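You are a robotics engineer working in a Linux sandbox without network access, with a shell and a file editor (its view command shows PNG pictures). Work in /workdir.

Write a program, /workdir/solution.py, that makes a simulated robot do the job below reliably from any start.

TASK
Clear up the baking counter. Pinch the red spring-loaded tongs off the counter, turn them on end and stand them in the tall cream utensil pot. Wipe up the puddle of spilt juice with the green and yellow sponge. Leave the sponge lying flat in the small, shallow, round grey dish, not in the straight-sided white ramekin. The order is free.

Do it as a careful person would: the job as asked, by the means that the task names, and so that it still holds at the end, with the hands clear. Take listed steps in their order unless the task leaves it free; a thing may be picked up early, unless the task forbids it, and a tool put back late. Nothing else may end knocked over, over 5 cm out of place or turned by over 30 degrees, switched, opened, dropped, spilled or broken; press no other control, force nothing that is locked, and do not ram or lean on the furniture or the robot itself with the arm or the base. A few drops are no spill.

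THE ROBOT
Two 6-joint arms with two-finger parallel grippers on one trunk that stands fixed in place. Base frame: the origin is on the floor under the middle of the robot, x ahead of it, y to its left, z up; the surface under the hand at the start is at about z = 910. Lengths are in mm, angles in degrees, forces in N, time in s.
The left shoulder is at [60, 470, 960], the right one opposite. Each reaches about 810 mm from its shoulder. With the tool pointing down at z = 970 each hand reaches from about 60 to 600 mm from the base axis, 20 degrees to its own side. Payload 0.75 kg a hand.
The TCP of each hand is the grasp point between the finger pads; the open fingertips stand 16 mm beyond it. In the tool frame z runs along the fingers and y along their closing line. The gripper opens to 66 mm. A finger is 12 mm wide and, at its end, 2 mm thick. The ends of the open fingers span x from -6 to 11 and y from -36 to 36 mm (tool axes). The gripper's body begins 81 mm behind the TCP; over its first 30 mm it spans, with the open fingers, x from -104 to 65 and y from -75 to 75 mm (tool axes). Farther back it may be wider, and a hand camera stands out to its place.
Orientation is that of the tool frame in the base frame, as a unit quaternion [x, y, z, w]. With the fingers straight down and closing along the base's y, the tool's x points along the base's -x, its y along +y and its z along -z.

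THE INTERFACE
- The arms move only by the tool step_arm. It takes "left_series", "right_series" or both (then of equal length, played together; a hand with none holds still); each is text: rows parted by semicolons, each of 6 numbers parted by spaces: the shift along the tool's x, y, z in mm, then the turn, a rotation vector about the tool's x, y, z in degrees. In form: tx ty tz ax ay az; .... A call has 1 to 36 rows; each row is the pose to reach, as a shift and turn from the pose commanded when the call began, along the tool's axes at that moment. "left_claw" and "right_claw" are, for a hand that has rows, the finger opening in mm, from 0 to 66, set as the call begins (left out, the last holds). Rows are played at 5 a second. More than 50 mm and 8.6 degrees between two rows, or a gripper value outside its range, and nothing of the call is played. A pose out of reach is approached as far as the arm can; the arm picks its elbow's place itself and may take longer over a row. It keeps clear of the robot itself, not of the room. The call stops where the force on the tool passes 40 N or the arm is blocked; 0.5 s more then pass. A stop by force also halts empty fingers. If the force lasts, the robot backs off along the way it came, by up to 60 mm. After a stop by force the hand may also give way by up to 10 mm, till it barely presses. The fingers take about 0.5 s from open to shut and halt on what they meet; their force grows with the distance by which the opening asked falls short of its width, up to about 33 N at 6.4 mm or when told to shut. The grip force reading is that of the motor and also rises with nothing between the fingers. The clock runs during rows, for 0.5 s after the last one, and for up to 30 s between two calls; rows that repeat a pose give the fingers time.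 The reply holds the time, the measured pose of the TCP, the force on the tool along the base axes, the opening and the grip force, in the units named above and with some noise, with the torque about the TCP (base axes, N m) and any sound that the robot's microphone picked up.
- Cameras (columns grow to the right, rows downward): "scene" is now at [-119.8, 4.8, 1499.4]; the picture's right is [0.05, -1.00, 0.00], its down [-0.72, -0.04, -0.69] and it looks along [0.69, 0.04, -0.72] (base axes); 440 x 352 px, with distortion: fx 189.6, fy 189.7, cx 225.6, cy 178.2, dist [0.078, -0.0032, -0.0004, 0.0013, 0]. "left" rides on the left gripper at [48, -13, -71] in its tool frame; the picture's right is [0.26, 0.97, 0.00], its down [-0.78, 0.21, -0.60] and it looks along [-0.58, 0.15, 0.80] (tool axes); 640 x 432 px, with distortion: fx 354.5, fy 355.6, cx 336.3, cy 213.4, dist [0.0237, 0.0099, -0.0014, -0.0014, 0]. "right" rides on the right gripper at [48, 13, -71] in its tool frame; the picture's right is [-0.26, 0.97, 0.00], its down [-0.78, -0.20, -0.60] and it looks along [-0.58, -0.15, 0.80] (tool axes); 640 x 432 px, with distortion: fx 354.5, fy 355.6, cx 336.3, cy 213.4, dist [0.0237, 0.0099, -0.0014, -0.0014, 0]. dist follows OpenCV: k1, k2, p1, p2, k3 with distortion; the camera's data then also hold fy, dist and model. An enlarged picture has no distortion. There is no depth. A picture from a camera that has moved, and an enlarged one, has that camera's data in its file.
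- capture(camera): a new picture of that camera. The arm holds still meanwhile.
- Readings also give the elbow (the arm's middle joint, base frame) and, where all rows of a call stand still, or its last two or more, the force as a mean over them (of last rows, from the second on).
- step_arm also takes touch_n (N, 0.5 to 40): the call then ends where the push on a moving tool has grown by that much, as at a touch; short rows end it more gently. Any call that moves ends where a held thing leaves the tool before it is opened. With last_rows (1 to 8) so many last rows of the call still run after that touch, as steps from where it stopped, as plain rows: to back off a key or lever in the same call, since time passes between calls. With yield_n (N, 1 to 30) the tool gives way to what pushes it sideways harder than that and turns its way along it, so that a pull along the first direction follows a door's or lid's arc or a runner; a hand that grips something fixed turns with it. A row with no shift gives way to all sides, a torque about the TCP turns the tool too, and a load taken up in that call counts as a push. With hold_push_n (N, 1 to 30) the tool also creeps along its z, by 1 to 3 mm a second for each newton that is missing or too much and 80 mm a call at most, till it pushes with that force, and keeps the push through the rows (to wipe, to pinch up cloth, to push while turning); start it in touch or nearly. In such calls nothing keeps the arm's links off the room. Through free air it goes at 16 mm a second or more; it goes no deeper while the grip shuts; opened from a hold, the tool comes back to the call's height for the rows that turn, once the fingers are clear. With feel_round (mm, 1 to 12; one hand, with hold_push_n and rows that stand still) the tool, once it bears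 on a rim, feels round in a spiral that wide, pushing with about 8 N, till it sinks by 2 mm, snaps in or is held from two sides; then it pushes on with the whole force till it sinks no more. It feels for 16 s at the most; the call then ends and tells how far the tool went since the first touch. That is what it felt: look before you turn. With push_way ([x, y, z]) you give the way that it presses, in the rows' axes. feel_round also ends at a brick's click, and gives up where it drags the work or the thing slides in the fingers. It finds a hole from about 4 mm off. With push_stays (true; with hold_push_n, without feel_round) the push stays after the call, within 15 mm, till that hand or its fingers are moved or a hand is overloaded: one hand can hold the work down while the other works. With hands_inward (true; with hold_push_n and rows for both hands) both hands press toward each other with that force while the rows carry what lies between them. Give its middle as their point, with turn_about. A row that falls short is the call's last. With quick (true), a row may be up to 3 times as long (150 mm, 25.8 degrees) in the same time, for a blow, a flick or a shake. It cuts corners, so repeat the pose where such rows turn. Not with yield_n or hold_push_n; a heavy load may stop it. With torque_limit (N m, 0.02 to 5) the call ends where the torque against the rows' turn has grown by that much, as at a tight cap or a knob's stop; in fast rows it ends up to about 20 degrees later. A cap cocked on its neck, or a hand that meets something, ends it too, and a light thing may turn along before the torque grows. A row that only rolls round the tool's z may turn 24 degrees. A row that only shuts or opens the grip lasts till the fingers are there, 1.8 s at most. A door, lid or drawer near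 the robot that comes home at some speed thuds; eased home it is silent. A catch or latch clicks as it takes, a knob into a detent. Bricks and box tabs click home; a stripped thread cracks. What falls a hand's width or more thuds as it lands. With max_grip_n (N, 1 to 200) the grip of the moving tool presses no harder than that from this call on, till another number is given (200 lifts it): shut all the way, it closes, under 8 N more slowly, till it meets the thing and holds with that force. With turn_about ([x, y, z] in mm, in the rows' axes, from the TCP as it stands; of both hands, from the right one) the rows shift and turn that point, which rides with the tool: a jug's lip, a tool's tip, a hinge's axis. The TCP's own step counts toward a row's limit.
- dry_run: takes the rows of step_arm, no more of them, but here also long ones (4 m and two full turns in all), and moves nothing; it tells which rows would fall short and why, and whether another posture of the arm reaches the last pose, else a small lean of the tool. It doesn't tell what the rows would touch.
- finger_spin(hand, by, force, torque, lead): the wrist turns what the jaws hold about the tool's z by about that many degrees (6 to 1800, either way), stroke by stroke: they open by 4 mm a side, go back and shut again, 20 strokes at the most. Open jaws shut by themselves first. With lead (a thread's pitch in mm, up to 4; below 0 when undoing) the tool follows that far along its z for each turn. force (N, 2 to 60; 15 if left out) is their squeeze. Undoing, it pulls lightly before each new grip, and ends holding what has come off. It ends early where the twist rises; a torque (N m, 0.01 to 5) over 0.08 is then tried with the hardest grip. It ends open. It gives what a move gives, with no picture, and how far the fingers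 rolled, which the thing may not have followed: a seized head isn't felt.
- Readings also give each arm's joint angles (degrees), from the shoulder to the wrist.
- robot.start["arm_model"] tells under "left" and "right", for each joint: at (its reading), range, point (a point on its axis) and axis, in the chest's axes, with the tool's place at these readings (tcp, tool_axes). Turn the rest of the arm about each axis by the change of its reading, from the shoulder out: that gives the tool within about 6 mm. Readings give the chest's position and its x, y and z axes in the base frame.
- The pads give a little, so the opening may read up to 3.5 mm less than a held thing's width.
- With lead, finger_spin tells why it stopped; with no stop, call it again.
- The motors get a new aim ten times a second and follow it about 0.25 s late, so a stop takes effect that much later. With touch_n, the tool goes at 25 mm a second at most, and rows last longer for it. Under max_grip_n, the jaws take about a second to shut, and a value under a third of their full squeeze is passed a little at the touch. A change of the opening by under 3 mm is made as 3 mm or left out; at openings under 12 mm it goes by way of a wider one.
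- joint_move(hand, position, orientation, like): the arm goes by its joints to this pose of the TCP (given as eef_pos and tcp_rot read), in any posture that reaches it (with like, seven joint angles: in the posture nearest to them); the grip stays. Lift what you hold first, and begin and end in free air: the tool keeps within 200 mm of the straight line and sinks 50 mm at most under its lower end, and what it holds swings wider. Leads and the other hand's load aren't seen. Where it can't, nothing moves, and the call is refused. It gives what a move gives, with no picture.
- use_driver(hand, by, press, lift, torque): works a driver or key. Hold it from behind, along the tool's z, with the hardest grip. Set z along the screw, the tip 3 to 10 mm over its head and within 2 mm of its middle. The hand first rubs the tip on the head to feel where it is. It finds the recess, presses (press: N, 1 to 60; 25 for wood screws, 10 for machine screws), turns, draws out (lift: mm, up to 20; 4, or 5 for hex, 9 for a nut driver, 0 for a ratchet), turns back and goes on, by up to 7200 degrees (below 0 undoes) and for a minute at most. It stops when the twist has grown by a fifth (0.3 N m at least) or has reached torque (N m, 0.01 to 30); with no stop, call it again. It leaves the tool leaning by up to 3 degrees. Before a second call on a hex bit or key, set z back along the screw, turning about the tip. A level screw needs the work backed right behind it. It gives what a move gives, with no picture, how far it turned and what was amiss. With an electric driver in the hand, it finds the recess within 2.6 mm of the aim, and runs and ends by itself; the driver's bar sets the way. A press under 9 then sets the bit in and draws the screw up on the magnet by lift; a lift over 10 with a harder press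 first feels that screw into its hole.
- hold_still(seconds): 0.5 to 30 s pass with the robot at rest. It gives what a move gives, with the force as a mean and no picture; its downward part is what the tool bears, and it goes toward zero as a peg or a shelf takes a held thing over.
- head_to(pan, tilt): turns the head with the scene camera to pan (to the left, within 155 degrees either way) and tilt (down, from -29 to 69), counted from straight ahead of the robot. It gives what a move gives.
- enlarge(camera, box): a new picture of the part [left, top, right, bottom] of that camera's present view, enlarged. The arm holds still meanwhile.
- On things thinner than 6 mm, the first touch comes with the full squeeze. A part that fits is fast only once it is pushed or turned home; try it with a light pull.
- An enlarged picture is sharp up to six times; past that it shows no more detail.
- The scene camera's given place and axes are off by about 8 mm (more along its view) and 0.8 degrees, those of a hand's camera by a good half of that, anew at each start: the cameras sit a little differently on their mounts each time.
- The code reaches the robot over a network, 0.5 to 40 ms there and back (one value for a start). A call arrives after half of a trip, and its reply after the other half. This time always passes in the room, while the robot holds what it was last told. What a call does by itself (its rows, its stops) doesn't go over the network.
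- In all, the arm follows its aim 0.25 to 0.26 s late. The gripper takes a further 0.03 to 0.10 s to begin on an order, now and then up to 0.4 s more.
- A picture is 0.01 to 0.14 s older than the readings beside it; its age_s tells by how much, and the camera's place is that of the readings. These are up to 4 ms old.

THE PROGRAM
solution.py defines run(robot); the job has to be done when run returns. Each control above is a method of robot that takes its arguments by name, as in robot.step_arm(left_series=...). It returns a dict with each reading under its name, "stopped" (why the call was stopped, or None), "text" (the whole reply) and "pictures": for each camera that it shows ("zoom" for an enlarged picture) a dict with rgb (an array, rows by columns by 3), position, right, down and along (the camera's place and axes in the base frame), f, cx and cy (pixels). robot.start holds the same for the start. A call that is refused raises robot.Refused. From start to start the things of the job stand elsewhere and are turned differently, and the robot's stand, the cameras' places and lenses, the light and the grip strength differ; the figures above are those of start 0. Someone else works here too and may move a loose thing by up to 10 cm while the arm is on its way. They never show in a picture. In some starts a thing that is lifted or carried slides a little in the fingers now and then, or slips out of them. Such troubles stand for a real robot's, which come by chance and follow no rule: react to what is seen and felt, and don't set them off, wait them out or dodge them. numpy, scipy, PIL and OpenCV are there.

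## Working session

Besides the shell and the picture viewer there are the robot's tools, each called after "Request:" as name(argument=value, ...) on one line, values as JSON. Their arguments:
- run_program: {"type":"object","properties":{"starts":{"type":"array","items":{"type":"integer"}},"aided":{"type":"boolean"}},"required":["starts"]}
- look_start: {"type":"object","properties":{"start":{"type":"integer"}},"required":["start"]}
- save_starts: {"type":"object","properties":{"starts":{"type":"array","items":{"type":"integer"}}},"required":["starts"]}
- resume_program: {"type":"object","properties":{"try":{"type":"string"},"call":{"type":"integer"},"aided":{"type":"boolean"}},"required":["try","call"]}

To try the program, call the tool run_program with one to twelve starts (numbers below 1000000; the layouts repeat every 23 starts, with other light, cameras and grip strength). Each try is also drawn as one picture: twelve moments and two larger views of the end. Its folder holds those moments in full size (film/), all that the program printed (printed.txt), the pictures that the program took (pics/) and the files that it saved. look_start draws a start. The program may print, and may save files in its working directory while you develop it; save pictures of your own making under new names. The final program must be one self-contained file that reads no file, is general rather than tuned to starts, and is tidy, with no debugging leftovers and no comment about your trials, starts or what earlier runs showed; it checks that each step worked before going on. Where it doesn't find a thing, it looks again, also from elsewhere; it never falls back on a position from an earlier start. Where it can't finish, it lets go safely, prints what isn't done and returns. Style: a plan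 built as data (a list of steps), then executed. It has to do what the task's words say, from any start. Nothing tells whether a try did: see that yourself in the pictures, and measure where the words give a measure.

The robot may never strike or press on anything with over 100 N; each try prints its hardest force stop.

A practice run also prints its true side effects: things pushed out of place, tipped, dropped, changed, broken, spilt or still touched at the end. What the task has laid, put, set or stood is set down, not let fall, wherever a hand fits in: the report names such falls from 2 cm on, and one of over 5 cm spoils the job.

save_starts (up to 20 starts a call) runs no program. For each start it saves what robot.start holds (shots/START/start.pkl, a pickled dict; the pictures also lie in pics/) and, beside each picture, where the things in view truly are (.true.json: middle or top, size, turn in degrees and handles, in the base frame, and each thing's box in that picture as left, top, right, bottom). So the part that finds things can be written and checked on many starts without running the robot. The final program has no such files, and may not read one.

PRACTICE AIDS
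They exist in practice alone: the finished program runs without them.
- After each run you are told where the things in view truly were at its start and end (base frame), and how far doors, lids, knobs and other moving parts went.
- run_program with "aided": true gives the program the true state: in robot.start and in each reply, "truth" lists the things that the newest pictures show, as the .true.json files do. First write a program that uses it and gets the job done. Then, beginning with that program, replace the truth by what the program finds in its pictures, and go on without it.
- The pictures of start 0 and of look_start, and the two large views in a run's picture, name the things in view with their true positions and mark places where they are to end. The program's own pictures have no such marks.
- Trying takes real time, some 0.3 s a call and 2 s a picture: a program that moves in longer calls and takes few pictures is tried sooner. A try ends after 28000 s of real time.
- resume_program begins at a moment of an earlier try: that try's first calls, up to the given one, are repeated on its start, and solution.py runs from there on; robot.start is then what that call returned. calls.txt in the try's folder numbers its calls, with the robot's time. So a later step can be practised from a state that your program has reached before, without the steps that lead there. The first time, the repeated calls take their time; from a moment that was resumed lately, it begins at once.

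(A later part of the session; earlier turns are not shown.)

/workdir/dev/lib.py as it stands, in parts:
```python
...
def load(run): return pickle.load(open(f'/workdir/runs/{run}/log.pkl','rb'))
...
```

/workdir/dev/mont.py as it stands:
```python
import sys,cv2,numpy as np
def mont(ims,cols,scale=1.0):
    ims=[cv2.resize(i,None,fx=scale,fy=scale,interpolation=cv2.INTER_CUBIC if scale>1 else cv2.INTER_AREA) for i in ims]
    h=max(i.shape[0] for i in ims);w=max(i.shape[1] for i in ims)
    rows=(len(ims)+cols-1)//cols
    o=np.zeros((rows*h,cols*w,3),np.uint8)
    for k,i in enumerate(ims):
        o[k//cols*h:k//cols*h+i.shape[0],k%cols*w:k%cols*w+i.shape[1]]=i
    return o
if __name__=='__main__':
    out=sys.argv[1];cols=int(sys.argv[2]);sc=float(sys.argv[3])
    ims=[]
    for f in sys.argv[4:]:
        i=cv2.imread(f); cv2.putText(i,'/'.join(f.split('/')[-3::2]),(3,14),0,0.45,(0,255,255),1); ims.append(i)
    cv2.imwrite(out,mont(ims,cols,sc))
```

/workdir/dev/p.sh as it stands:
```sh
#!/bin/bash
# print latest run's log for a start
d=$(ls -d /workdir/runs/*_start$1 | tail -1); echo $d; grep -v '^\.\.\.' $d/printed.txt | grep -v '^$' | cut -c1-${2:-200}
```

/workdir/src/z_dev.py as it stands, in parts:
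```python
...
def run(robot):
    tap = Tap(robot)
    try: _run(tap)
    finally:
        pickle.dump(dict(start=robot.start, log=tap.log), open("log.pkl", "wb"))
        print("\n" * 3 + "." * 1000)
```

Request:
run_program(starts=[1,2,3,4,5,6], aided=true)

```text
start 1: the program ran to its end; ended at 162 s after 124 calls; force stops 0; side effects: none; picture: runs/015_start1/film.png
truly, at the start (base frame, mm): tongs middle [293.0, 231.0, 925.0], turned -125.0 degrees; utensil pot middle [421.0, 14.0, 975.0], turned 68.0 degrees; sponge middle [450.0, -120.0, 926.0]; soap dish middle [450.0, -262.0, 926.0], turned -106.0 degrees; egg steamer lid middle [426.0, -630.0, 1024.0], turned to -0.0 degrees (shut 0.0, open 95.0); egg steamer switch middle [327.0, -618.0, 937.0], turned to 0.0 degrees (shut 0.0, open 16.0); egg steamer middle [431.0, -630.0, 949.0], turned -90.0 degrees; orange half middle [575.0, -425.0, 931.0], turned -90.0 degrees; stand mixer beater middle [660.0, 450.0, 1041.0], turned to 0.0 degrees (shut 0.0, open 180.0); mixer bowl middle [660.0, 432.0, 1026.0], turned -90.0 degrees; orange half middle [595.0, -345.0, 931.0], turned -90.0 degrees; flat plate middle [605.0, -390.0, 912.0], turned -90.0 degrees; juice glass middle [630.0, -560.0, 953.0], turned -90.0 degrees; orange half middle [650.0, -400.0, 931.0], turned -90.0 degrees; egg middle [568.0, -212.0, 934.0], turned -176.0 degrees; stand mixer head middle [741.0, 450.0, 1196.0], turned to -0.0 degrees (shut 0.0, open 50.0)
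truly, at the end (base frame, mm): tongs middle [402.0, 14.0, 1049.0], turned -113.0 degrees; utensil pot middle [421.0, 14.0, 975.0], turned 68.0 degrees; sponge middle [453.0, -265.0, 957.0]; soap dish middle [450.0, -262.0, 926.0], turned -106.0 degrees; egg steamer lid middle [426.0, -630.0, 1024.0], turned to -0.0 degrees (shut 0.0, open 95.0); egg steamer switch middle [327.0, -618.0, 937.0], turned to 0.0 degrees (shut 0.0, open 16.0); egg steamer middle [431.0, -630.0, 949.0], turned -90.0 degrees; orange half middle [575.0, -425.0, 931.0], turned -90.0 degrees; orange half middle [595.0, -345.0, 931.0], turned -90.0 degrees; flat plate middle [605.0, -390.0, 912.0], turned -90.0 degrees; egg middle [568.0, -212.0, 934.0], turned -176.0 degrees; stand mixer beater middle [660.0, 450.0, 1041.0], turned to 0.0 degrees (shut 0.0, open 180.0); mixer bowl middle [660.0, 432.0, 1026.0], turned -90.0 degrees; orange half middle [650.0, -400.0, 931.0], turned -90.0 degrees; egg middle [567.0, -155.0, 934.0], turned 147.0 degrees; juice glass middle [630.0, -560.0, 953.0], turned -90.0 degrees
truly, parts that move: egg steamer lid turns from 0 (shut) to 95 (open) degrees: -0 at the start, -0 to -0 on the way, -0 at the end; egg steamer switch turns from 0 (shut) to 16 (open) degrees: 0 at the start, 0 to 0 on the way, 0 at the end; stand mixer beater turns from 0 (shut) to 180 (open) degrees: 0 at the start, 0 to 0 on the way, 0 at the end; stand mixer head turns from 0 (shut) to 50 (open) degrees: -0 at the start, -0 to -0 on the way, -0 at the end; kitchen scale tare button slides from 0 (shut) to 2 (open) mm: -0 at the start, -0 to -0 on the way, -0 at the end; scone ring drawer slides from 0 (shut) to 359 (open) mm: 0 at the start, 0 to 0 on the way, 0 at the end;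 utensil drawer slides from 0 (shut) to 359 (open) mm: 0 at the start, 0 to 0 on the way, 0 at the end
  left [ -3.5   1.4 -11.8   1.6   0.3  -0.6]
lower -16 11.8
   #114 truth tongs [407.0, 19.0, 1050.0] 8.0 89 None [913.0, 1186.0]
find pot [409.9   5.6 910. ] 0.0 moved 0.3
play 115 left 2 -> [ 413.2   28.3 1089.1] lag [ 1.3 -0.6  2.7] f [-7.0, 4.9, 1.2] w 11.7 29.9 
   left [ 0.   0.   0.9 -0.2 -0.4  0.1]
play 116 left 3 -> [ 413.2   28.2 1089. ] lag [ 1.3 -0.5  2.8] f [-10.4, 6.1, -0.1] w 26.5 3.0 
play 117 left 3 -> [ 413.5   28.3 1089.2] lag [ 1.  -0.6  2.6] f [-7.2, 4.5, 0.3] w 38.2 2.3 
play 118 left 3 -> [ 413.5   28.4 1088.6] lag [ 1.  -0.7  3.2] f [-9.5, 5.7, 0.6] w 52.3 0.2 
play 119 left 3 -> [ 413.6   28.4 1088.8] lag [ 0.9 -0.7  3. ] f [-9.7, 4.5, 1.2] w 65.9 0.0 
play 120 left 11 -> [ 415.   126.6 1117. ] lag [-4.8  3.4 10.5] f [14.4, -7.8, 0.9] w 65.9 0.0 
   left [-2.  -0.7 -6.   0.2  0.9 -0.2]
   #121 truth tongs [402.0, 14.0, 1049.0] -113.0 90 None [914.0, 1183.0]
   tongs in pot [-40.  -12.   -0.2   0.2] 1.0
===== clear the hands and check the work
   cheapest take the left hand there 4.5
travel (0, 0, (0, 0, 0))
play 122 left 22 -> [ 276.9  398.2 1142.2] lag [-2.2  2.5  7. ] f [-0.2, -1.5, -8.6] w 65.9 0.2 
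   left [ 3.1  1.3 -2.2  0.6  0.7  0.1]
   dish shows [ 0.1 -0.3] 0.83
   sponge fit [ 434.2 -270.8  -27.5] 0.64
   sponge fit [ 402.1 -272.8   61.8] 0.42
find sponge [ 434.2 -270.8  941. ] 152.5 moved 7.0
sponge in dish [ 0.4 -2.5 31. ]
find pot [409.4   5.6 910. ] 0.0 moved 0.5
   tongs in pot [-40.  -12.    0.2   0.1] 1.0
The counter is cleared.



........................................................................................................................................................................................................................................................................................................................................................................................................................................................................................................................................................................................................................................................................................................................................................................................................................................................................................................................................................................................................................................

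start 2: the program ran to its end; ended at 133 s after 94 calls; force stops 0; side effects: none; picture: runs/015_start2/film.png
truly, at the start (base frame, mm): tongs middle [431.0, 282.0, 925.0], turned 107.0 degrees; utensil pot middle [388.0, 14.0, 975.0], turned -157.0 degrees; sponge middle [542.0, -131.0, 926.0]; soap dish middle [417.0, -312.0, 926.0], turned 137.0 degrees; egg steamer lid middle [526.0, -630.0, 1024.0], turned to -0.0 degrees (shut 0.0, open 95.0); egg steamer middle [531.0, -630.0, 949.0], turned -90.0 degrees; orange half middle [675.0, -425.0, 931.0], turned -90.0 degrees
truly, at the end (base frame, mm): tongs middle [377.0, 11.0, 1049.0], turned 180.0 degrees; utensil pot middle [388.0, 14.0, 975.0], turned -157.0 degrees; sponge middle [412.0, -309.0, 958.0]; soap dish middle [417.0, -312.0, 926.0], turned 137.0 degrees; egg steamer lid middle [526.0, -630.0, 1024.0], turned to -0.0 degrees (shut 0.0, open 95.0); egg steamer middle [531.0, -630.0, 949.0], turned -90.0 degrees
truly, parts that move: egg steamer lid turns from 0 (shut) to 95 (open) degrees: -0 at the start, -0 to -0 on the way, -0 at the end; egg steamer switch turns from 0 (shut) to 16 (open) degrees: 0 at the start, 0 to 0 on the way, 0 at the end; scone ring drawer slides from 0 (shut) to 359 (open) mm: 0 at the start, 0 to 0 on the way, 0 at the end; kitchen scale tare button slides from 0 (shut) to 2 (open) mm: -0 at the start, -0 to -0 on the way, -0 at the end; tea towel drawer slides from 0 (shut) to 359 (open) mm: 0 at the start, 0 to 0 on the way, 0 at the end; utensil drawer slides from 0 (shut) to 359 (open) mm: 0 at the start, 0 to 0 on the way, 0 at the end; stand mixer beater turns from 0 (shut) to 180 (open) degrees: 0 at the start, 0 to 0 on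 the way, 0 at the end
.2 
   left [ -2.6   0.4 -11.4   1.2   0.5  -0.7]
lower -10 11.4
   #84 truth tongs [400.0, 15.0, 1050.0] -5.0 91 None [913.0, 1187.0]
find pot [389.1  13.1 910. ] 0.0 moved 4.5
play 85 left 2 -> [ 396.2   20.4 1073.1] lag [ -1.1   0.5 -12.2] f [-1.5, 1.1, 9.5] w 11.5 30.1 
   left [ 0.  -0.1  1.1  0.1 -0.4 -0.1]
play 86 left 3 -> [ 396.2   20.3 1067.4] lag [-1.1  0.6 -6.5] f [2.0, -1.3, 6.5] w 26.3 1.4 
play 87 left 3 -> [ 396.    20.2 1067.2] lag [-0.9  0.7 -6.3] f [-1.6, -0.1, -0.7] w 36.7 2.8 
play 88 left 3 -> [ 395.9   20.2 1067. ] lag [-0.8  0.7 -6.1] f [-1.4, 0.5, -0.8] w 51.8 0.2 
play 89 left 3 -> [ 395.8   20.3 1066.9] lag [-0.7  0.6 -6. ] f [-1.7, 0.8, -0.3] w 65.9 0.1 
play 90 left 11 -> [ 396.6  119.8 1082.2] lag [-4.2  4.1 13.5] f [16.0, -9.1, -2.1] w 65.9 0.0 
   left [-1.8 -0.3 -2.6 -0.2  0.6 -0.4]
   #91 truth tongs [377.0, 11.0, 1049.0] 180.0 90 None [914.0, 1183.0]
   tongs in pot [-40.  -16.    0.5   0.2] 1.0
===== clear the hands and check the work
   cheapest take the left hand there 7.5
travel (0, 0, (0, 70, 40))
play 92 left 23 -> [ 276.3  398.9 1144.1] lag [-4.   2.7  1.4] f [9.7, -2.9, 6.7] w 65.9 0.0 
   left [ 3.7  0.5 -4.1  0.5  1.2 -0.1]
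   dish shows [-1.   0.3] 0.44
   sponge fit [ 413.9 -316.8   70.3] 0.9
   sponge fit [ 395.8 -308.1   70.5] 0.69
find sponge [ 413.9 -316.8  941. ] 70.3 moved 2.4
sponge in dish [-4.8  2.1 31. ]
find pot [392.3  13.4 910. ] 0.0 moved 3.2
   tongs in pot [-40.  -16.    0.2   0.2] 1.0
The counter is cleared.



........................................................................................................................................................................................................................................................................................................................................................................................................................................................................................................................................................................................................................................................................................................................................................................................................................................................................................................................................................................................................................................

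start 3: the program ran to its end; ended at 141 s after 100 calls; force stops 0; side effects: none; picture: runs/015_start3/film.png
truly, at the start (base frame, mm): tongs middle [420.0, 325.0, 925.0], turned -116.0 degrees; utensil pot middle [394.0, 48.0, 975.0], turned 10.0 degrees; sponge middle [496.0, -161.0, 926.0]; soap dish middle [379.0, -270.0, 926.0], turned -79.0 degrees; egg steamer lid middle [476.0, -580.0, 1024.0], turned to -0.0 degrees (shut 0.0, open 95.0); egg steamer switch middle [377.0, -568.0, 937.0], turned to 0.0 degrees (shut 0.0, open 16.0); egg steamer middle [481.0, -580.0, 949.0], turned -90.0 degrees; orange half middle [625.0, -375.0, 931.0], turned -90.0 degrees; stand mixer beater middle [710.0, 500.0, 1041.0], turned to 0.0 degrees (shut 0.0, open 180.0); mixer bowl middle [710.0, 482.0, 1026.0], turned -90.0 degrees; juice glass middle [680.0, -510.0, 953.0], turned -90.0 degrees
truly, at the end (base frame, mm): tongs middle [373.0, 52.0, 1049.0], turned 151.0 degrees; utensil pot middle [394.0, 48.0, 975.0], turned 10.0 degrees; sponge middle [382.0, -271.0, 958.0]; soap dish middle [379.0, -270.0, 926.0], turned -79.0 degrees; egg steamer switch middle [377.0, -568.0, 937.0], turned to 0.0 degrees (shut 0.0, open 16.0); egg steamer lid middle [476.0, -580.0, 1024.0], turned to -0.0 degrees (shut 0.0, open 95.0); egg steamer middle [481.0, -580.0, 949.0], turned -90.0 degrees; orange half middle [625.0, -375.0, 931.0], turned -90.0 degrees; orange half middle [645.0, -295.0, 931.0], turned -90.0 degrees; flat plate middle [655.0, -340.0, 912.0], turned -90.0 degrees
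truly, parts that move: egg steamer lid turns from 0 (shut) to 95 (open) degrees: -0 at the start, -0 to -0 on the way, -0 at the end; egg steamer switch turns from 0 (shut) to 16 (open) degrees: 0 at the start, 0 to 0 on the way, 0 at the end; stand mixer beater turns from 0 (shut) to 180 (open) degrees: 0 at the start, 0 to 0 on the way, 0 at the end; scone ring drawer slides from 0 (shut) to 359 (open) mm: 0 at the start, 0 to 0 on the way, 0 at the end; tea towel drawer slides from 0 (shut) to 359 (open) mm: 0 at the start, 0 to 0 on the way, 0 at the end; kitchen scale tare button slides from 0 (shut) to 2 (open) mm: -0 at the start, -0 to -0 on the way, -0 at the end; utensil drawer slides from 0 (shut) to 359 (open) mm: 0 at the start, 0 to 0 on the way, 0 at the end; stand mixer head turns from 0 (shut) to 50 (open) degrees: -0 at the start, -0 to -0 on the way, -0 at the end
.6, 8.7] w 12.0 22.9 
   left [-2.6  0.4 -7.2  0.9  0.  -1. ]
lower -10 7.2
   #90 truth tongs [403.0, 47.0, 1050.0] -31.0 92 None [914.0, 1186.0]
find pot [392.7  39.9 910. ] 0.0 moved 0.2
play 91 left 2 -> [ 395.4   37.  1072. ] lag [-2.   0.1 -4.6] f [3.6, -3.0, 7.9] w 12.0 23.5 
   left [0.  0.  1.1 0.  0.  0. ]
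play 92 left 3 -> [ 394.    37.  1069.6] lag [-0.6  0.1 -2.2] f [0.9, -0.7, 5.5] w 27.4 4.3 
play 93 left 3 -> [ 393.8   37.2 1068.8] lag [-0.4 -0.1 -1.4] f [1.3, 0.7, 5.4] w 38.3 2.8 
play 94 left 3 -> [ 393.6   37.3 1068.3] lag [-0.2 -0.2 -0.9] f [2.5, -0.9, 5.4] w 52.4 0.1 
play 95 left 3 -> [ 393.3   37.5 1067.5] lag [ 0.1 -0.4 -0.1] f [0.2, -0.2, 4.6] w 66.0 0.1 
play 96 left 11 -> [ 392.1  138.1 1082.2] lag [-3.   2.1 11.7] f [15.5, -8.5, -1.7] w 66.0 0.0 
   left [ 0.3 -1.4 -2.3 -0.1  0.7 -0.7]
   #97 truth tongs [373.0, 52.0, 1049.0] 151.0 90 None [914.0, 1183.0]
   tongs in pot [-40.   -4.   -0.5  -0.1] 1.0
===== clear the hands and check the work
   cheapest take the left hand there 8.8
travel (0, 0, (0, 70, 40))
play 98 left 22 -> [ 277.4  400.1 1145.5] lag [-3.5  1.2  0.5] f [10.4, -1.9, 8.8] w 66.0 0.0 
   left [ 2.6 -0.6 -5.5  0.4  1.1 -0.1]
   dish shows [ 0.6 -1. ] 0.58
   sponge fit [ 379.5 -276.7   90. ] 1.0
   sponge fit [ 362.9 -274.8   89.7] 0.65
find sponge [ 379.5 -276.7  941. ] -90.0 moved 2.0
sponge in dish [ 3.4 -0.6 31. ]
find pot [393.1  40.  910. ] 0.0 moved 0.4
   tongs in pot [-40.   -4.   -0.5  -0. ] 1.0
The counter is cleared.



........................................................................................................................................................................................................................................................................................................................................................................................................................................................................................................................................................................................................................................................................................................................................................................................................................................................................................................................................................................................................................................

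start 4: the program ran to its end; ended at 202 s after 160 calls; force stops 0; side effects: none; picture: runs/015_start4/film.png
truly, at the start (base frame, mm): tongs middle [373.0, 159.0, 925.0], turned -160.0 degrees; utensil pot middle [361.0, -32.0, 975.0], turned -164.0 degrees; sponge middle [500.0, -170.0, 926.0]; soap dish middle [367.0, -333.0, 926.0], turned -122.0 degrees; stand mixer beater middle [710.0, 400.0, 1041.0], turned to 0.0 degrees (shut 0.0, open 180.0); egg middle [618.0, -262.0, 934.0], turned -176.0 degrees; mixer bowl middle [710.0, 382.0, 1026.0], turned -90.0 degrees; egg middle [617.0, -205.0, 934.0], turned 147.0 degrees
truly, at the end (base frame, mm): tongs middle [352.0, -34.0, 1049.0], turned 46.0 degrees; utensil pot middle [361.0, -32.0, 975.0], turned -164.0 degrees; sponge middle [355.0, -335.0, 958.0]; soap dish middle [367.0, -333.0, 926.0], turned -122.0 degrees; egg steamer switch middle [377.0, -668.0, 937.0], turned to 0.0 degrees (shut 0.0, open 16.0); egg steamer lid middle [476.0, -680.0, 1024.0], turned to -0.0 degrees (shut 0.0, open 95.0); egg steamer middle [481.0, -680.0, 949.0], turned -90.0 degrees; orange half middle [625.0, -475.0, 931.0], turned -90.0 degrees; orange half middle [645.0, -395.0, 931.0], turned -90.0 degrees; egg middle [618.0, -262.0, 934.0], turned -176.0 degrees; flat plate middle [655.0, -440.0, 912.0], turned -90.0 degrees; stand mixer beater middle [710.0, 400.0, 1041.0], turned to 0.0 degrees (shut 0.0, open 180.0); mixer bowl middle [710.0, 382.0, 1026.0], turned -90.0 degrees; egg middle [617.0, -205.0, 934.0], turned 147.0 degrees
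truly, parts that move: stand mixer beater turns from 0 (shut) to 180 (open) degrees: 0 at the start, 0 to 0 on the way, 0 at the end; kitchen scale tare button slides from 0 (shut) to 2 (open) mm: -0 at the start, -0 to -0 on the way, -0 at the end; scone ring drawer slides from 0 (shut) to 359 (open) mm: 0 at the start, 0 to 0 on the way, 0 at the end; tea towel drawer slides from 0 (shut) to 359 (open) mm: 0 at the start, 0 to 0 on the way, 0 at the end; egg steamer switch turns from 0 (shut) to 16 (open) degrees: 0 at the start, 0 to 0 on the way, 0 at the end; egg steamer lid turns from 0 (shut) to 95 (open) degrees: -0 at the start, -0 to -0 on the way, -0 at the end; utensil drawer slides from 0 (shut) to 359 (open) mm: 0 at the start, 0 to 0 on the way, 0 at the end
0, 10.1] w 12.2 20.7 
   left [-1.3  0.1 -6.8  0.7 -0.2 -0.7]
lower -4 6.8
play 150 left 3 -> [ 350.2  -27.1 1074.7] lag [ -1.1   1.  -14.3] f [7.4, -6.9, 14.4] w 11.8 20.9 
   left [  0.4   0.9 -13.    1.6   0.1  -0.4]
lower -10 13.0
   #151 truth tongs [376.0, -28.0, 1050.0] 10.0 89 None [913.0, 1187.0]
find pot [350.4 -26.6 910. ] 0.0 moved 0.2
play 152 left 2 -> [ 351.5  -28.  1074.4] lag [ 0.3 -1.7 -0.9] f [-11.9, 12.0, 1.1] w 11.8 20.5 
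   left [-1.3  0.9  1.3 -0.2 -0.5 -0.1]
play 153 left 3 -> [ 351.7  -28.6 1072.4] lag [ 0.1 -1.1  1.1] f [-11.4, 9.8, 0.0] w 26.6 2.0 
play 154 left 3 -> [ 351.1  -29.1 1071.8] lag [ 0.7 -0.6  1.7] f [-11.1, 10.9, -1.1] w 38.4 2.3 
play 155 left 3 -> [ 350.8  -29.3 1071.4] lag [ 1.  -0.4  2.1] f [-4.8, 5.6, 0.0] w 52.4 0.1 
play 156 left 3 -> [ 351.   -29.1 1070.8] lag [ 0.8 -0.6  2.7] f [-6.9, 7.1, -0.1] w 65.7 0.0 
play 157 left 11 -> [ 350.2   66.8 1108.8] lag [-2.9  4.3 14.1] f [12.0, -10.1, -1.2] w 65.7 0.1 
   left [ 0.6 -1.7 -4.5  0.2  0.6 -0.3]
   #158 truth tongs [352.0, -34.0, 1049.0] 46.0 90 None [914.0, 1183.0]
   tongs in pot [-40.   -8.   -0.5   0. ] 1.0
===== clear the hands and check the work
   cheapest take the left hand there 8.2
travel (0, 0, (0, 70, 40))
play 159 left 22 -> [ 275.   399.9 1144.7] lag [-2.9  1.   1.6] f [11.2, -2.9, 7.7] w 65.7 0.2 
   left [ 5.  -0.2 -4.7  0.6  0.5 -0.1]
find pot [350.7 -26.6 910. ] 0.0 moved 0.3
   tongs in pot [-40.   -8.   -0.5   0. ] 1.0
Not done: lay the sponge in the dish.



........................................................................................................................................................................................................................................................................................................................................................................................................................................................................................................................................................................................................................................................................................................................................................................................................................................................................................................................................................................................................................................

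start 5: the program ran to its end; ended at 123 s after 99 calls; force stops 0; side effects: none; picture: runs/015_start5/film.png
truly, at the start (base frame, mm): tongs middle [359.0, 255.0, 925.0], turned 115.0 degrees; utensil pot middle [479.0, 12.0, 975.0], turned 175.0 degrees; sponge middle [484.0, -141.0, 926.0]; soap dish middle [337.0, -281.0, 926.0], turned 160.0 degrees; egg steamer lid middle [476.0, -630.0, 1024.0], turned to -0.0 degrees (shut 0.0, open 95.0); egg steamer switch middle [377.0, -618.0, 937.0], turned to 0.0 degrees (shut 0.0, open 16.0); egg steamer middle [481.0, -630.0, 949.0], turned -90.0 degrees; orange half middle [625.0, -425.0, 931.0], turned -90.0 degrees; stand mixer beater middle [710.0, 450.0, 1041.0], turned to 0.0 degrees (shut 0.0, open 180.0); mixer bowl middle [710.0, 432.0, 1026.0], turned -90.0 degrees; orange half middle [645.0, -345.0, 931.0], turned -90.0 degrees; flat plate middle [655.0, -390.0, 912.0], turned -90.0 degrees; juice glass middle [680.0, -560.0, 953.0], turned -90.0 degrees
truly, at the end (base frame, mm): tongs middle [459.0, 46.0, 1049.0], turned -87.0 degrees; utensil pot middle [479.0, 12.0, 975.0], turned 175.0 degrees; sponge middle [336.0, -344.0, 958.0]; soap dish middle [334.0, -345.0, 926.0], turned 160.0 degrees; egg steamer switch middle [377.0, -618.0, 937.0], turned to 0.0 degrees (shut 0.0, open 16.0); egg steamer lid middle [476.0, -630.0, 1024.0], turned to -0.0 degrees (shut 0.0, open 95.0); egg steamer middle [481.0, -630.0, 949.0], turned -90.0 degrees; orange half middle [625.0, -425.0, 931.0], turned -90.0 degrees; orange half middle [645.0, -345.0, 931.0], turned -90.0 degrees
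truly, parts that move: egg steamer lid turns from 0 (shut) to 95 (open) degrees: -0 at the start, -0 to -0 on the way, -0 at the end; egg steamer switch turns from 0 (shut) to 16 (open) degrees: 0 at the start, 0 to 0 on the way, 0 at the end; stand mixer beater turns from 0 (shut) to 180 (open) degrees: 0 at the start, 0 to 0 on the way, 0 at the end; scone ring drawer slides from 0 (shut) to 359 (open) mm: 0 at the start, 0 to 0 on the way, 0 at the end; kitchen scale tare button slides from 0 (shut) to 2 (open) mm: -0 at the start, -0 to -0 on the way, -0 at the end; tea towel drawer slides from 0 (shut) to 359 (open) mm: 0 at the start, 0 to 0 on the way, 0 at the end; utensil drawer slides from 0 (shut) to 359 (open) mm: 0 at the start, 0 to 0 on the way, 0 at the end
1.8 22.4 
   left [ 0.3 -0.1 -4.6  0.1  0.5 -0. ]
lower -4 4.6
   #89 truth tongs [488.0, 14.0, 1050.0] -12.0 91 None [914.0, 1187.0]
find pot [492.2  22.2 910. ] 0.0 moved 1.9
play 90 left 2 -> [ 493.7   21.2 1071.1] lag [ 0.1 -0.4  6.6] f [-13.7, 7.9, -1.7] w 11.8 22.8 
   left [ 0.   0.1  1.3 -0.1 -0.5  0. ]
play 91 left 3 -> [ 493.4   20.8 1071.2] lag [ 0.4 -0.   6.5] f [-14.1, 8.5, -1.1] w 26.8 3.5 
play 92 left 3 -> [ 493.2   20.9 1071.1] lag [ 0.6 -0.1  6.6] f [-13.7, 8.4, -1.1] w 38.4 2.5 
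play 93 left 3 -> [ 493.2   20.8 1071.2] lag [ 0.6 -0.   6.5] f [-10.1, 4.9, 0.2] w 51.6 0.1 
play 94 left 3 -> [ 493.3   20.7 1071.4] lag [0.5 0.1 6.3] f [-12.3, 6.1, -1.5] w 65.6 0.6 
play 95 left 11 -> [ 495.3  119.5 1092.2] lag [-5.8  4.  18.9] f [18.3, -8.3, -2.4] w 65.6 0.1 
   left [-2.   0.3 -7.1  0.2  0.9 -0.5]
   #96 truth tongs [459.0, 46.0, 1049.0] -87.0 107 None [915.0, 1182.0]
   tongs in pot [-40.   16.   -0.5   0.1] 1.0
===== clear the hands and check the work
   cheapest take the left hand there 10.2
travel (0, 0, (0, 70, 40))
play 97 left 22 -> [ 273.3  401.8 1146.1] lag [-2.4  0.4  1.1] f [9.6, -3.8, 9.1] w 65.6 0.1 
   left [ 6.7 -2.2 -6.1  0.6  1.  -0.1]
   dish shows [-0.2 -1.2] 0.53
   sponge fit [ 347.  -336.3   89. ] 1.0
   sponge fit [ 331.3 -322.2   88.3] 0.54
find sponge [ 347.  -336.3  941. ] 89.0 moved 2.1
sponge in dish [ 1.3  1.2 31. ]
find pot [493.5  22.3 910. ] 0.0 moved 1.4
   tongs in pot [-40.   16.   -0.5   0.2] 1.0
The counter is cleared.



........................................................................................................................................................................................................................................................................................................................................................................................................................................................................................................................................................................................................................................................................................................................................................................................................................................................................................................................................................................................................................................

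start 6: the program ran to its end; ended at 131 s after 97 calls; force stops 0; side effects: none; picture: runs/015_start6/film.png
truly, at the start (base frame, mm): tongs middle [380.0, 89.0, 925.0], turned -163.0 degrees; utensil pot middle [450.0, -50.0, 975.0], turned -90.0 degrees; sponge middle [499.0, -182.0, 926.0]; soap dish middle [411.0, -359.0, 926.0], turned 132.0 degrees; stand mixer beater middle [710.0, 400.0, 1041.0], turned to 0.0 degrees (shut 0.0, open 180.0); mixer bowl middle [710.0, 382.0, 1026.0], turned -90.0 degrees
truly, at the end (base frame, mm): tongs middle [431.0, -53.0, 1049.0], turned 112.0 degrees; utensil pot middle [450.0, -50.0, 975.0], turned -90.0 degrees; sponge middle [402.0, -369.0, 957.0]; soap dish middle [411.0, -359.0, 926.0], turned 132.0 degrees; egg steamer switch middle [377.0, -668.0, 937.0], turned to 0.0 degrees (shut 0.0, open 16.0); egg steamer lid middle [476.0, -680.0, 1024.0], turned to -0.0 degrees (shut 0.0, open 95.0); egg steamer middle [481.0, -680.0, 949.0], turned -90.0 degrees; orange half middle [625.0, -475.0, 931.0], turned -90.0 degrees; egg middle [618.0, -262.0, 934.0], turned -176.0 degrees; orange half middle [645.0, -395.0, 931.0], turned -90.0 degrees; stand mixer beater middle [710.0, 400.0, 1041.0], turned to 0.0 degrees (shut 0.0, open 180.0); mixer bowl middle [710.0, 382.0, 1026.0], turned -90.0 degrees; flat plate middle [655.0, -440.0, 912.0], turned -90.0 degrees; egg middle [617.0, -205.0, 934.0], turned 147.0 degrees
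truly, parts that move: stand mixer beater turns from 0 (shut) to 180 (open) degrees: 0 at the start, 0 to 0 on the way, 0 at the end; kitchen scale tare button slides from 0 (shut) to 2 (open) mm: -0 at the start, -0 to -0 on the way, -0 at the end; scone ring drawer slides from 0 (shut) to 359 (open) mm: 0 at the start, 0 to 0 on the way, 0 at the end; tea towel drawer slides from 0 (shut) to 359 (open) mm: 0 at the start, 0 to 0 on the way, 0 at the end; egg steamer switch turns from 0 (shut) to 16 (open) degrees: 0 at the start, 0 to 0 on the way, 0 at the end; egg steamer lid turns from 0 (shut) to 95 (open) degrees: -0 at the start, -0 to -0 on the way, -0 at the end; utensil drawer slides from 0 (shut) to 359 (open) mm: 0 at the start, 0 to 0 on the way, 0 at the end
7] w 12.2 16.5 
   left [ 0.3 -1.4 -6.1  0.5  0.3 -0.6]
lower -16 6.1
   #87 truth tongs [432.0, -49.0, 1050.0] 50.0 87 None [914.0, 1187.0]
find pot [432.4 -52.8 910. ] 0.0 moved 0.4
play 88 left 2 -> [ 430.1  -44.9 1085.4] lag [-1.2 -0.4 -4.1] f [2.3, -2.9, 6.3] w 12.2 17.8 
   left [ 0.5  0.3  0.9 -0.   0.2  0.3]
play 89 left 3 -> [ 429.   -45.1 1083.1] lag [-0.1 -0.2 -1.8] f [-0.7, -1.4, 5.2] w 26.3 3.6 
play 90 left 3 -> [ 429.6  -44.5 1082.3] lag [-0.7 -0.8 -1. ] f [-1.5, 0.8, 5.1] w 38.0 1.8 
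play 91 left 3 -> [ 429.8  -44.6 1081. ] lag [-0.9 -0.7  0.3] f [-1.9, 3.1, 4.0] w 52.0 0.3 
play 92 left 3 -> [ 429.8  -44.5 1080.5] lag [-0.9 -0.8  0.8] f [0.3, 0.8, 3.8] w 66.0 0.0 
play 93 left 11 -> [ 403.6   54.2 1102. ] lag [-5.5  3.4 17.5] f [14.5, -12.1, -0.7] w 66.0 0.1 
   left [ 0.3 -3.9 -3.2 -0.5  1.4 -0.3]
   #94 truth tongs [431.0, -53.0, 1049.0] 112.0 90 None [914.0, 1183.0]
   tongs in pot [-40.  -12.   -0.2   0.3] 1.0
===== clear the hands and check the work
   cheapest take the left hand there 9.2
travel (0, 0, (0, 0, 0))
play 95 left 25 -> [ 273.   399.9 1140.1] lag [-1.6  1.   8.5] f [1.1, -1.5, -10.0] w 66.0 0.1 
   left [ 7.  -0.3 -0.1  0.4  0.5  0.3]
   dish shows [0.4 0.4] 0.86
   sponge fit [ 392.  -369.5   84.5] 0.97
   sponge fit [ 374.5 -364.4   84.2] 0.64
find sponge [ 392.  -369.5  941. ] 84.5 moved 2.3
sponge in dish [-8.8 -9.5 31. ]
find pot [432.  -52.5 910. ] 0.0 moved 0.5
   tongs in pot [-40.  -12.   -0.5   0.3] 1.0
The counter is cleared.



........................................................................................................................................................................................................................................................................................................................................................................................................................................................................................................................................................................................................................................................................................................................................................................................................................................................................................................................................................................................................................................
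```

```bash
cd /workdir && sed -i 's/"\." \* 1000/"." * 2400/' src/z_dev.py && cat > dev/s.sh <<'EOF'
#!/bin/bash
# short summary of a batch: dev/s.sh RUNNO
for d in $(ls -d /workdir/runs/$1_start* | sort -V); do echo "## $(basename $d)"; grep -h 'Could not\|Not done\|Traceback\|Error\|sound\|heard\|held tongs\|held sponge\|wiped:\|sponge in dish\|plan \|cleared' $d/printed.txt | cut -c1-${2:-110} | tr -s ' ' | tr '\n' '|' ; echo; done
EOF
chmod +x dev/s.sh; dev/s.sh 015; dev/p.sh 4 150 | grep -v '^play\|   left\|cheapest\|^travel' | sed -n '20,110p'
```

```text
## 015_start1
sponge plan (180, 5, 1)|wiped: wet 0.0 paler None|wiped: wet 0.0 paler [0.8 1.7 2.4]| held sponge [-4.1 2.2 -5.3] 0.83|sponge in dish [ 61.6 -24.1 0. ]|Could not lay the sponge in the dish: the sponge does not lie flat in the dish.|sponge plan (0, 0, -1)| held sponge [-0.4 -1.1 0.1] 0.78|sponge in dish [-5.6 0.8 31. ]|tongs plan left 0 15| held tongs [ 14. -17. 1.] 0.88| held tongs [0. 0. 0.] 0.89|sponge in dish [ 0.4 -2.5 31. ]|The counter is cleared.|
## 015_start2
sponge plan (180, 10, -1)|wiped: wet 0.0 paler None|wiped: wet 0.0 paler [0.5 1.1 1.9]| held sponge [-3.2 -2.4 -1.8] 0.72|sponge in dish [-3.7 3.6 31. ]|tongs plan left 0 8| held tongs [-7. -1. 0.5] 0.84|sponge in dish [-4.8 2.1 31. ]|The counter is cleared.|
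## 015_start3
sponge plan (0, 0, 1)|Could not pick up the sponge: the right hand was held up: stopped in row 4 (right hand): the held thing left t|wiped: wet 0.0 paler None|wiped: wet 0.0 paler [0.3 1.2 2.2]| held sponge [-2.3 1.2 -2.7] 0.81|sponge in dish [ 4.7 0.4 31. ]|tongs plan left 0 15|tongs plan left 0 8| held tongs [-4. 9. 0.5] 0.82|sponge in dish [ 3.4 -0.6 31. ]|The counter is cleared.|
## 015_start4
sponge plan (0, 0, 1)|wiped: wet 0.0 paler None|wiped: wet 0.0 paler [0.6 1.2 1.9]| held sponge [-1. 0.3 -1.1] 0.78|sponge in dish [-21. -5.2 31. ]|Could not lay the sponge in the dish: the sponge does not lie flat in the dish.|sponge plan (0, 0, -1)|Could not lay the sponge in the dish: the dish is nowhere to be seen.|Could not lay the sponge in the dish: the dish is nowhere to be seen.|Could not lay the sponge in the dish: the dish is nowhere to be seen.|Could not lay the sponge in the dish: the dish is nowhere to be seen.|Could not lay the sponge in the dish: the dish is nowhere to be seen.|tongs plan left 0 15| held tongs [-8. 7. -5.5] 0.78|Not done: lay the sponge in the dish.|
## 015_start5
sponge plan (180, 0, 1)|wiped: wet 0.0 paler None|wiped: wet 0.0 paler [0.7 1.8 3.2]| held sponge [-3.1 -2.1 -1.6] 0.72| held sponge [ 0.2 -0.2 0.3] 0.79|sponge in dish [ 2.4 2.5 31. ]|tongs plan left 0 8| held tongs [-8. 7. 0.] 0.78|sponge in dish [ 1.3 1.2 31. ]|The counter is cleared.|
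## 015_start6
sponge plan (180, 10, 1)|wiped: wet 0.0 paler None|wiped: wet 0.0 paler [0.6 1.5 2.3]| held sponge [-0.5 -0.3 -0.2] 0.67|sponge in dish [-7.7 -9.7 31. ]|tongs plan left 0 8| held tongs [18. -3. -2.] 0.78| held tongs [-2. 2. -0.5] 0.8|sponge in dish [-8.8 -9.5 31. ]|The counter is cleared.|
   sponge fit [ 469.7 -197.4   91.7] 0.78
   sponge fit [ 490.2 -163.7   90.1] 1.0
   sponge fit [ 482.2 -184.    94.3] 0.42
find sponge [ 490.2 -163.7  910. ] 90.1 moved 2.3
mount [ 3. -0. -2.] 0.66
look right error [-12.5   9.9   1.1  -1.   -2.3   2.7] at [ 479.1 -160.   978.5]
   sponge fit [ 467.1 -192.9   89.8] 0.69
   sponge fit [ 463.3 -215.9   87.5] 0.5
   sponge fit [ 489.  -164.3   90.1] 1.0
   sponge fit [ 473.1 -190.3   92.7] 0.58
find sponge [ 489.  -164.3  910. ] 90.1 moved 1.4
===== wipe up the juice
   #19 truth sponge [511.0, -170.0, 945.0] None None 962.0 None
find pot [350.5 -26.8 910. ] 0.0 moved 0.0
find dish [ 356.3 -324.3  910. ] 0.0 moved 0.1
wipe heading 285
   #33 truth sponge [485.0, -185.0, 969.0] None None 987.0 None
wiped: wet 0.0 paler None
find pot [350.5 -26.8 910. ] 0.0 moved 0.0
find dish [ 356.3 -324.3  910. ] 0.0 moved 0.0
   #48 truth sponge [485.0, -186.0, 965.0] None None 983.0 None
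wiped: wet 0.0 paler [0.6 1.2 1.9]
===== lay the sponge in the dish
find dish [ 356.2 -324.3  910. ] 0.0 moved 0.1
   #51 truth sponge [370.0, -335.0, 975.0] None None 992.0 None
   held sponge [-1.   0.3 -1.1] 0.78
   dish shows [ 0.5 -0.3] 1.0
   #56 truth sponge [345.0, -338.0, 958.0] None None 973.0 None
look right error [-8.7  9.1  0.1 -1.1 -1.2  2.8] at [ 362.2 -328.3 1035.7]
   sponge fit [ 335.3 -329.5  114.5] 1.0
   sponge fit [ 340.5 -307.4  116.2] 0.56
find sponge [ 335.3 -329.5  941. ] -65.5 moved 30.2
sponge in dish [-21.   -5.2  31. ]
Could not lay the sponge in the dish: the sponge does not lie flat in the dish.
===== pick up the sponge
   sponge fit [ 333.9 -329.   114.3] 0.92
   sponge fit [ 319.  -303.5  113.8] 0.43
find sponge [ 333.9 -329.   941. ] -65.7 moved 1.6
sponge plan (0, 0, -1)
look right error [-8.7  8.7  0.9 -1.5 -1.6  2.8] at [ 326.  -338.3 1051.1]
   sponge fit [ 335.  -328.4  114. ] 1.0
   sponge fit [ 313.4 -321.9  114.1] 0.59
find sponge [ 335.  -328.4  941. ] -66.0 moved 1.5
look right error [-8.9  9.3  1.3 -1.5 -1.5  2.9] at [ 326.2 -333.2 1010.3]
   sponge fit [ 334.9 -328.3  114.1] 1.0
   sponge fit [ 324.6 -335.9  114.5] 0.44
find sponge [ 334.9 -328.3  941. ] -65.9 moved 0.2
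===== lay the sponge in the dish
   #70 truth sponge [355.0, -334.0, 978.0] None None 995.0 None
   #76 truth sponge [355.0, -334.0, 978.0] None None 996.0 None
mount [-0.6 -2.3  0.6] 0.63
look left error [-11.5  -2.6   1.2  -4.9  -0.6  -0.6] at [ 307.1  356.6 1132.2]
   #78 truth sponge [356.0, -334.0, 979.0] None None 997.0 None
mount [-0.6 -2.3  0.6] 0.63
look left error [-13.9  -0.2  -0.9  -4.2   1.1  -1.2] at [ 318.8  162.2 1126.7]
Could not lay the sponge in the dish: the dish is nowhere to be seen.
===== lay the sponge in the dish
   #80 truth sponge [356.0, -334.0, 980.0] None None 998.0 None
   #86 truth sponge [356.0, -334.0, 981.0] None None 998.0 None
look left error [-11.8  -2.4  -0.1  -4.9  -0.5  -0.7] at [ 320.6  356.1 1131.8]
   #88 truth sponge [357.0, -334.0, 981.0] None None 999.0 None
look left error [-13.9  -0.   -0.8  -4.3   1.1  -1.1] at [ 319.3  162.  1128. ]
Could not lay the sponge in the dish: the dish is nowhere to be seen.
===== lay the sponge in the dish
   #90 truth sponge [357.0, -334.0, 982.0] None None 999.0 None
   #96 truth sponge [357.0, -334.0, 982.0] None None 1000.0 None
look left error [-11.7  -2.6  -0.1  -4.8  -0.5  -0.7] at [ 320.5  357.6 1130.1]
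   #98 truth sponge [357.0, -334.0, 983.0] None None 1000.0 None
look left error [-14.    0.3  -0.8  -4.3   1.   -1.3] at [ 318.4  162.6 1128.3]
Could not lay the sponge in the dish: the dish is nowhere to be seen.
===== lay the sponge in the dish
   #106 truth sponge [357.0, -334.0, 983.0] None None 1001.0 None
look left error [-11.8  -2.6  -0.3  -4.9  -0.6  -0.7] at [ 320.9  357.8 1131. ]
   #108 truth sponge [357.0, -334.0, 984.0] None None 1001.0 None
look left error [-14.   -0.1  -0.9  -4.3   1.1  -1.3] at [ 318.5  161.6 1127.1]
Could not lay the sponge in the dish: the dish is nowhere to be seen.
===== lay the sponge in the dish
look left error [-11.8  -2.6  -0.1  -4.8  -0.5  -0.7] at [ 321.2  356.9 1131.6]
   #118 truth sponge [357.0, -334.0, 984.0] None None 1002.0 None
look left error [-13.9   0.   -0.8  -4.2   1.1  -1.2] at [ 318.5  161.7 1128.2]
Could not lay the sponge in the dish: the dish is nowhere to be seen.
===== lay the sponge in the dish
===== pinch the tongs
   #125 truth sponge [355.0, -335.0, 958.0] None None 973.0 None
find pot [350.5 -26.8 910. ] 0.0 moved 0.1
find tongs [481.  221.5 910. ] -160.1 moved 0.9
tongs plan left 0 15
look left error [-11.3   1.3   1.7  -4.5   1.5  -0.2] at [ 416.4  198.1 1030.1]
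find tongs [480.7 219.9 910. ] -160.5 moved 1.7
look left error [-11.8   1.    2.1  -4.5   1.5   0.8] at [396.4 190.8 975.1]
find tongs [480.8 220.2 910. ] -160.4 moved 0.4
```

```bash
cd /workdir && for s in 1 4 6 2; do dev/p.sh $s 170 | grep -v '   left\|cheapest\|^travel\|sponge fit' | awk '/held sponge/{f=1} f{print} /sponge in dish/{if(f) exit}'; echo; done; dev/p.sh 3 250 | grep -v '   left\|cheapest\|^travel\|sponge fit' | awk '/sponge plan/{f=1} f{print} /wipe up/{if(f) exit}'
```

```text
   held sponge [-4.1  2.2 -5.3] 0.83
   dish shows [ 0.4 -0.9] 0.72
play 52 right 2 -> [ 439.5 -273.6  984.5] lag [3.2 2.3 2.6] f [-14.2, -6.9, -3.9] w 39.4 6.3 
play 53 right 5 -> [ 437.7 -274.3  969.7] lag [-1.9 -1.  -5. ] f [1.8, 1.8, 7.5] w 39.4 6.6 
play 54 right 3 -> [ 437.7 -274.5  967.3] lag [-1.9 -0.8 -2.6] f [5.0, 0.6, 5.5] w 65.9 0.0 
play 55 right 8 -> [ 438.7 -278.6 1040.2] lag [-1.4 -1.8 15.4] f [0.9, 0.5, -8.0] w 65.9 0.1 
   #56 truth sponge [440.0, -260.0, 999.0] None None 1033.0 None
look right error [-14.4 -10.8  -0.8   0.5   2.4  -3.5] at [ 435.2 -276.2 1039.5]
   #57 truth sponge [440.0, -260.0, 1000.0] None None 1033.0 None
find sponge [ 495.5 -292.5  910. ] 118.6 moved 97.9
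sponge in dish [ 61.6 -24.1   0. ]

   held sponge [-1.   0.3 -1.1] 0.78
   dish shows [ 0.5 -0.3] 1.0
play 52 right 2 -> [ 357.7 -327.9  978.3] lag [-0.  -0.9 -9.4] f [1.0, 1.2, 5.9] w 39.5 6.8 
play 53 right 5 -> [ 358.1 -327.8  966.2] lag [ -0.9  -0.1 -10.2] f [1.4, 0.4, 7.9] w 39.5 7.0 
play 54 right 3 -> [ 358.  -327.9  964.2] lag [-0.8  0.  -8.2] f [1.2, -0.2, 5.1] w 66.1 0.0 
play 55 right 8 -> [ 358.4 -327.5 1036.7] lag [0.7 0.1 7.4] f [0.9, 0.4, -9.1] w 66.1 0.0 
   #56 truth sponge [345.0, -338.0, 958.0] None None 973.0 None
look right error [-8.7  9.1  0.1 -1.1 -1.2  2.8] at [ 362.2 -328.3 1035.7]
find sponge [ 335.3 -329.5  941. ] -65.5 moved 30.2
sponge in dish [-21.   -5.2  31. ]

   held sponge [-0.5 -0.3 -0.2] 0.67
   dish shows [ 0.7 -0.1] 0.97
play 52 right 2 -> [ 400.4 -363.7  979.7] lag [ 0.6 -3.3 -8.5] f [1.6, 1.1, 5.6] w 39.5 6.9 
play 53 right 2 -> [ 400.8 -365.7  976.9] lag [ 0.9 -2.7 -7.9] f [1.2, -0.9, 6.2] w 39.5 6.6 
play 54 right 5 -> [ 402.3 -365.8  965.8] lag [-0.5 -2.2 -9.9] f [0.3, 0.6, 7.6] w 39.8 7.2 
play 55 right 3 -> [ 401.7 -365.8  964. ] lag [ 0.1 -2.2 -8.1] f [1.0, -0.1, 5.3] w 65.8 0.0 
play 56 right 8 -> [ 401.2 -378.9 1037. ] lag [ 0.8 -1.9  7.1] f [-0.2, 0.7, -8.3] w 65.8 0.0 
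   #57 truth sponge [402.0, -369.0, 957.0] None None 974.0 None
look right error [-9.7 -1.6 -1.5 -1.1  0.7  4. ] at [ 404.8 -377.6 1037.1]
find sponge [ 393.2 -369.7  941. ] 83.2 moved 19.1
sponge in dish [-7.7 -9.7 31. ]

   held sponge [-3.2 -2.4 -1.8] 0.72
   dish shows [ 0.8 -0.9] 0.83
play 54 right 2 -> [ 420.4 -322.4  978.9] lag [-2.1  0.4 -3.1] f [0.2, -0.3, 5.3] w 39.6 7.5 
play 55 right 5 -> [ 420.  -322.3  967. ] lag [-2.3  0.4 -4.9] f [1.9, -0.1, 6.2] w 39.6 7.6 
play 56 right 3 -> [ 420.  -322.3  967. ] lag [-2.3  0.4 -4.9] f [-1.2, -0.2, -0.3] w 65.5 0.1 
play 57 right 8 -> [ 414.3 -334.8 1037.7] lag [-0.4 -0.7 12.6] f [0.7, 0.6, -7.9] w 65.5 0.1 
   #58 truth sponge [412.0, -309.0, 958.0] None None 973.0 None
look right error [ 4.6 -6.4  6.7  2.4  0.6  2. ] at [ 410.  -335.3 1038.7]
find sponge [ 415.  -315.3  941. ] 71.0 moved 8.8
sponge in dish [-3.7  3.6 31. ]

sponge plan (0, 0, 1)
play 8 right 17 -> [ 482.8 -164.7 1020.9] lag [1.4 1.8 1.8] f [-16.4, -13.5, -5.5] w 66.0 0.1 
mount [ 3.  -0.7  3. ] 0.49
look right error [-7.4 -3.9  3.   3.  -0.3  0.5] at [ 475.4 -168.6 1023.9]
find sponge [ 495.2 -168.3  910. ] 89.7 moved 3.7
play 10 right 5 -> [ 484.8 -165.9  979.3] lag [ 0.7  0.3 -3.4] f [-1.2, -1.1, 4.1] w 66.0 0.0 
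mount [ 2.7 -0.6  3. ] 0.55
look right error [-6.7 -5.2  2.3  3.5  0.   0.3] at [ 485.5 -167.2  978.6]
find sponge [ 494. -170.  910.] 89.3 moved 2.3
play 12 right 5 -> [ 484.8 -168.1  958.5] lag [-0.9  2.  -4.5] f [3.6, 1.9, 7.0] w 66.0 0.0 
play 13 right 3 -> [ 491.8 -167.3  955.4] lag [ 2.3 -0.2  0.9] f [-17.3, -12.8, -4.4] w 66.0 0.0 
play 14 right 9 -> [ 501.5 -168.4  949.7] lag [0.6 0.6 1.8] f [-24.2, -17.9, -6.1] w 66.0 0.0 
play 15 right 3 -> [ 504.3 -168.2  944.4] lag [0.7 0.4 1.4] f [-26.4, -17.7, -6.2] w 66.0 0.0 
play 16 right 3 -> [ 506.1 -167.7  935.1] lag [-1.   0.2 -2.8] f [4.9, 4.1, 7.1] w 66.0 0.1 
play 17 right 5 -> [ 506.7 -167.3  933.1] lag [-1.6 -0.2 -0.8] f [13.2, 9.8, 5.4] w 40.8 6.2 stopped in row 3 (right hand): the held thing left the tool; the commanded pose is now the measured one
play 18 right 5 -> [ 505.4 -167.8  953.2] lag [1.6 0.7 4.2] f [5.5, 3.7, 1.5] w 37.6 7.5 stopped in row 4 (right hand): the held thing left the tool; the commanded pose is now the measured one
Could not pick up the sponge: the right hand was held up: stopped in row 4 (right hand): the held thing left the tool; the commanded pose is now the measured one.
===== wipe up the juice
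```

```bash
cd /workdir && ls runs/015_start1/pics | grep png | tr '\n' ' '; python3 dev/mont.py view/m1.png 3 0.7 $(ls runs/015_start1/pics/*.png | sed -n '18,23p'); python3 -c "
import json
for t in json.load(open('shots/1/pics/000_scene.true.json')) if isinstance(json.load(open('shots/1/pics/000_scene.true.json')),list) else json.load(open('shots/1/pics/000_scene.true.json'))['things']:
    if t['name'] in ('sponge','soap dish'): print(t)
"
```

```text
000_left.png 000_right.png 000_scene.png 002_scene.png 003_zoom.png 004_zoom.png 005_zoom.png 006_zoom.png 007_zoom.png 010_right.png 012_right.png 022_zoom.png 023_zoom.png 039_zoom.png 040_zoom.png 041_zoom.png 057_zoom.png 058_zoom.png 061_zoom.png 067_right.png 068_zoom.png 071_zoom.png 072_zoom.png 073_zoom.png 074_zoom.png 075_zoom.png 078_right.png 079_zoom.png 081_right.png 082_zoom.png 092_zoom.png 094_zoom.png 100_right.png 102_zoom.png 105_zoom.png 106_zoom.png 109_left.png 111_left.png 119_zoom.png 121_zoom.png 137_zoom.png 145_zoom.png 147_zoom.png 148_zoom.png {'name': 'sponge', 'centre': [450.0, -120.0, 926.0], 'corners': [[480.0, -165.0, 913.0], [480.0, -75.0, 913.0], [420.0, -75.0, 913.0], [420.0, -165.0, 939.0]], 'top_z': 942.0, 'box': [270, 145, 294, 162]}
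{'name': 'soap dish', 'centre': [450.0, -262.0, 926.0], 'size': [90.0, 86.0, 32.0], 'yaw': -106.0, 'tilt': 0, 'foot_top_z': [910.0, 942.0], 'box': [305, 148, 327, 165]}
```

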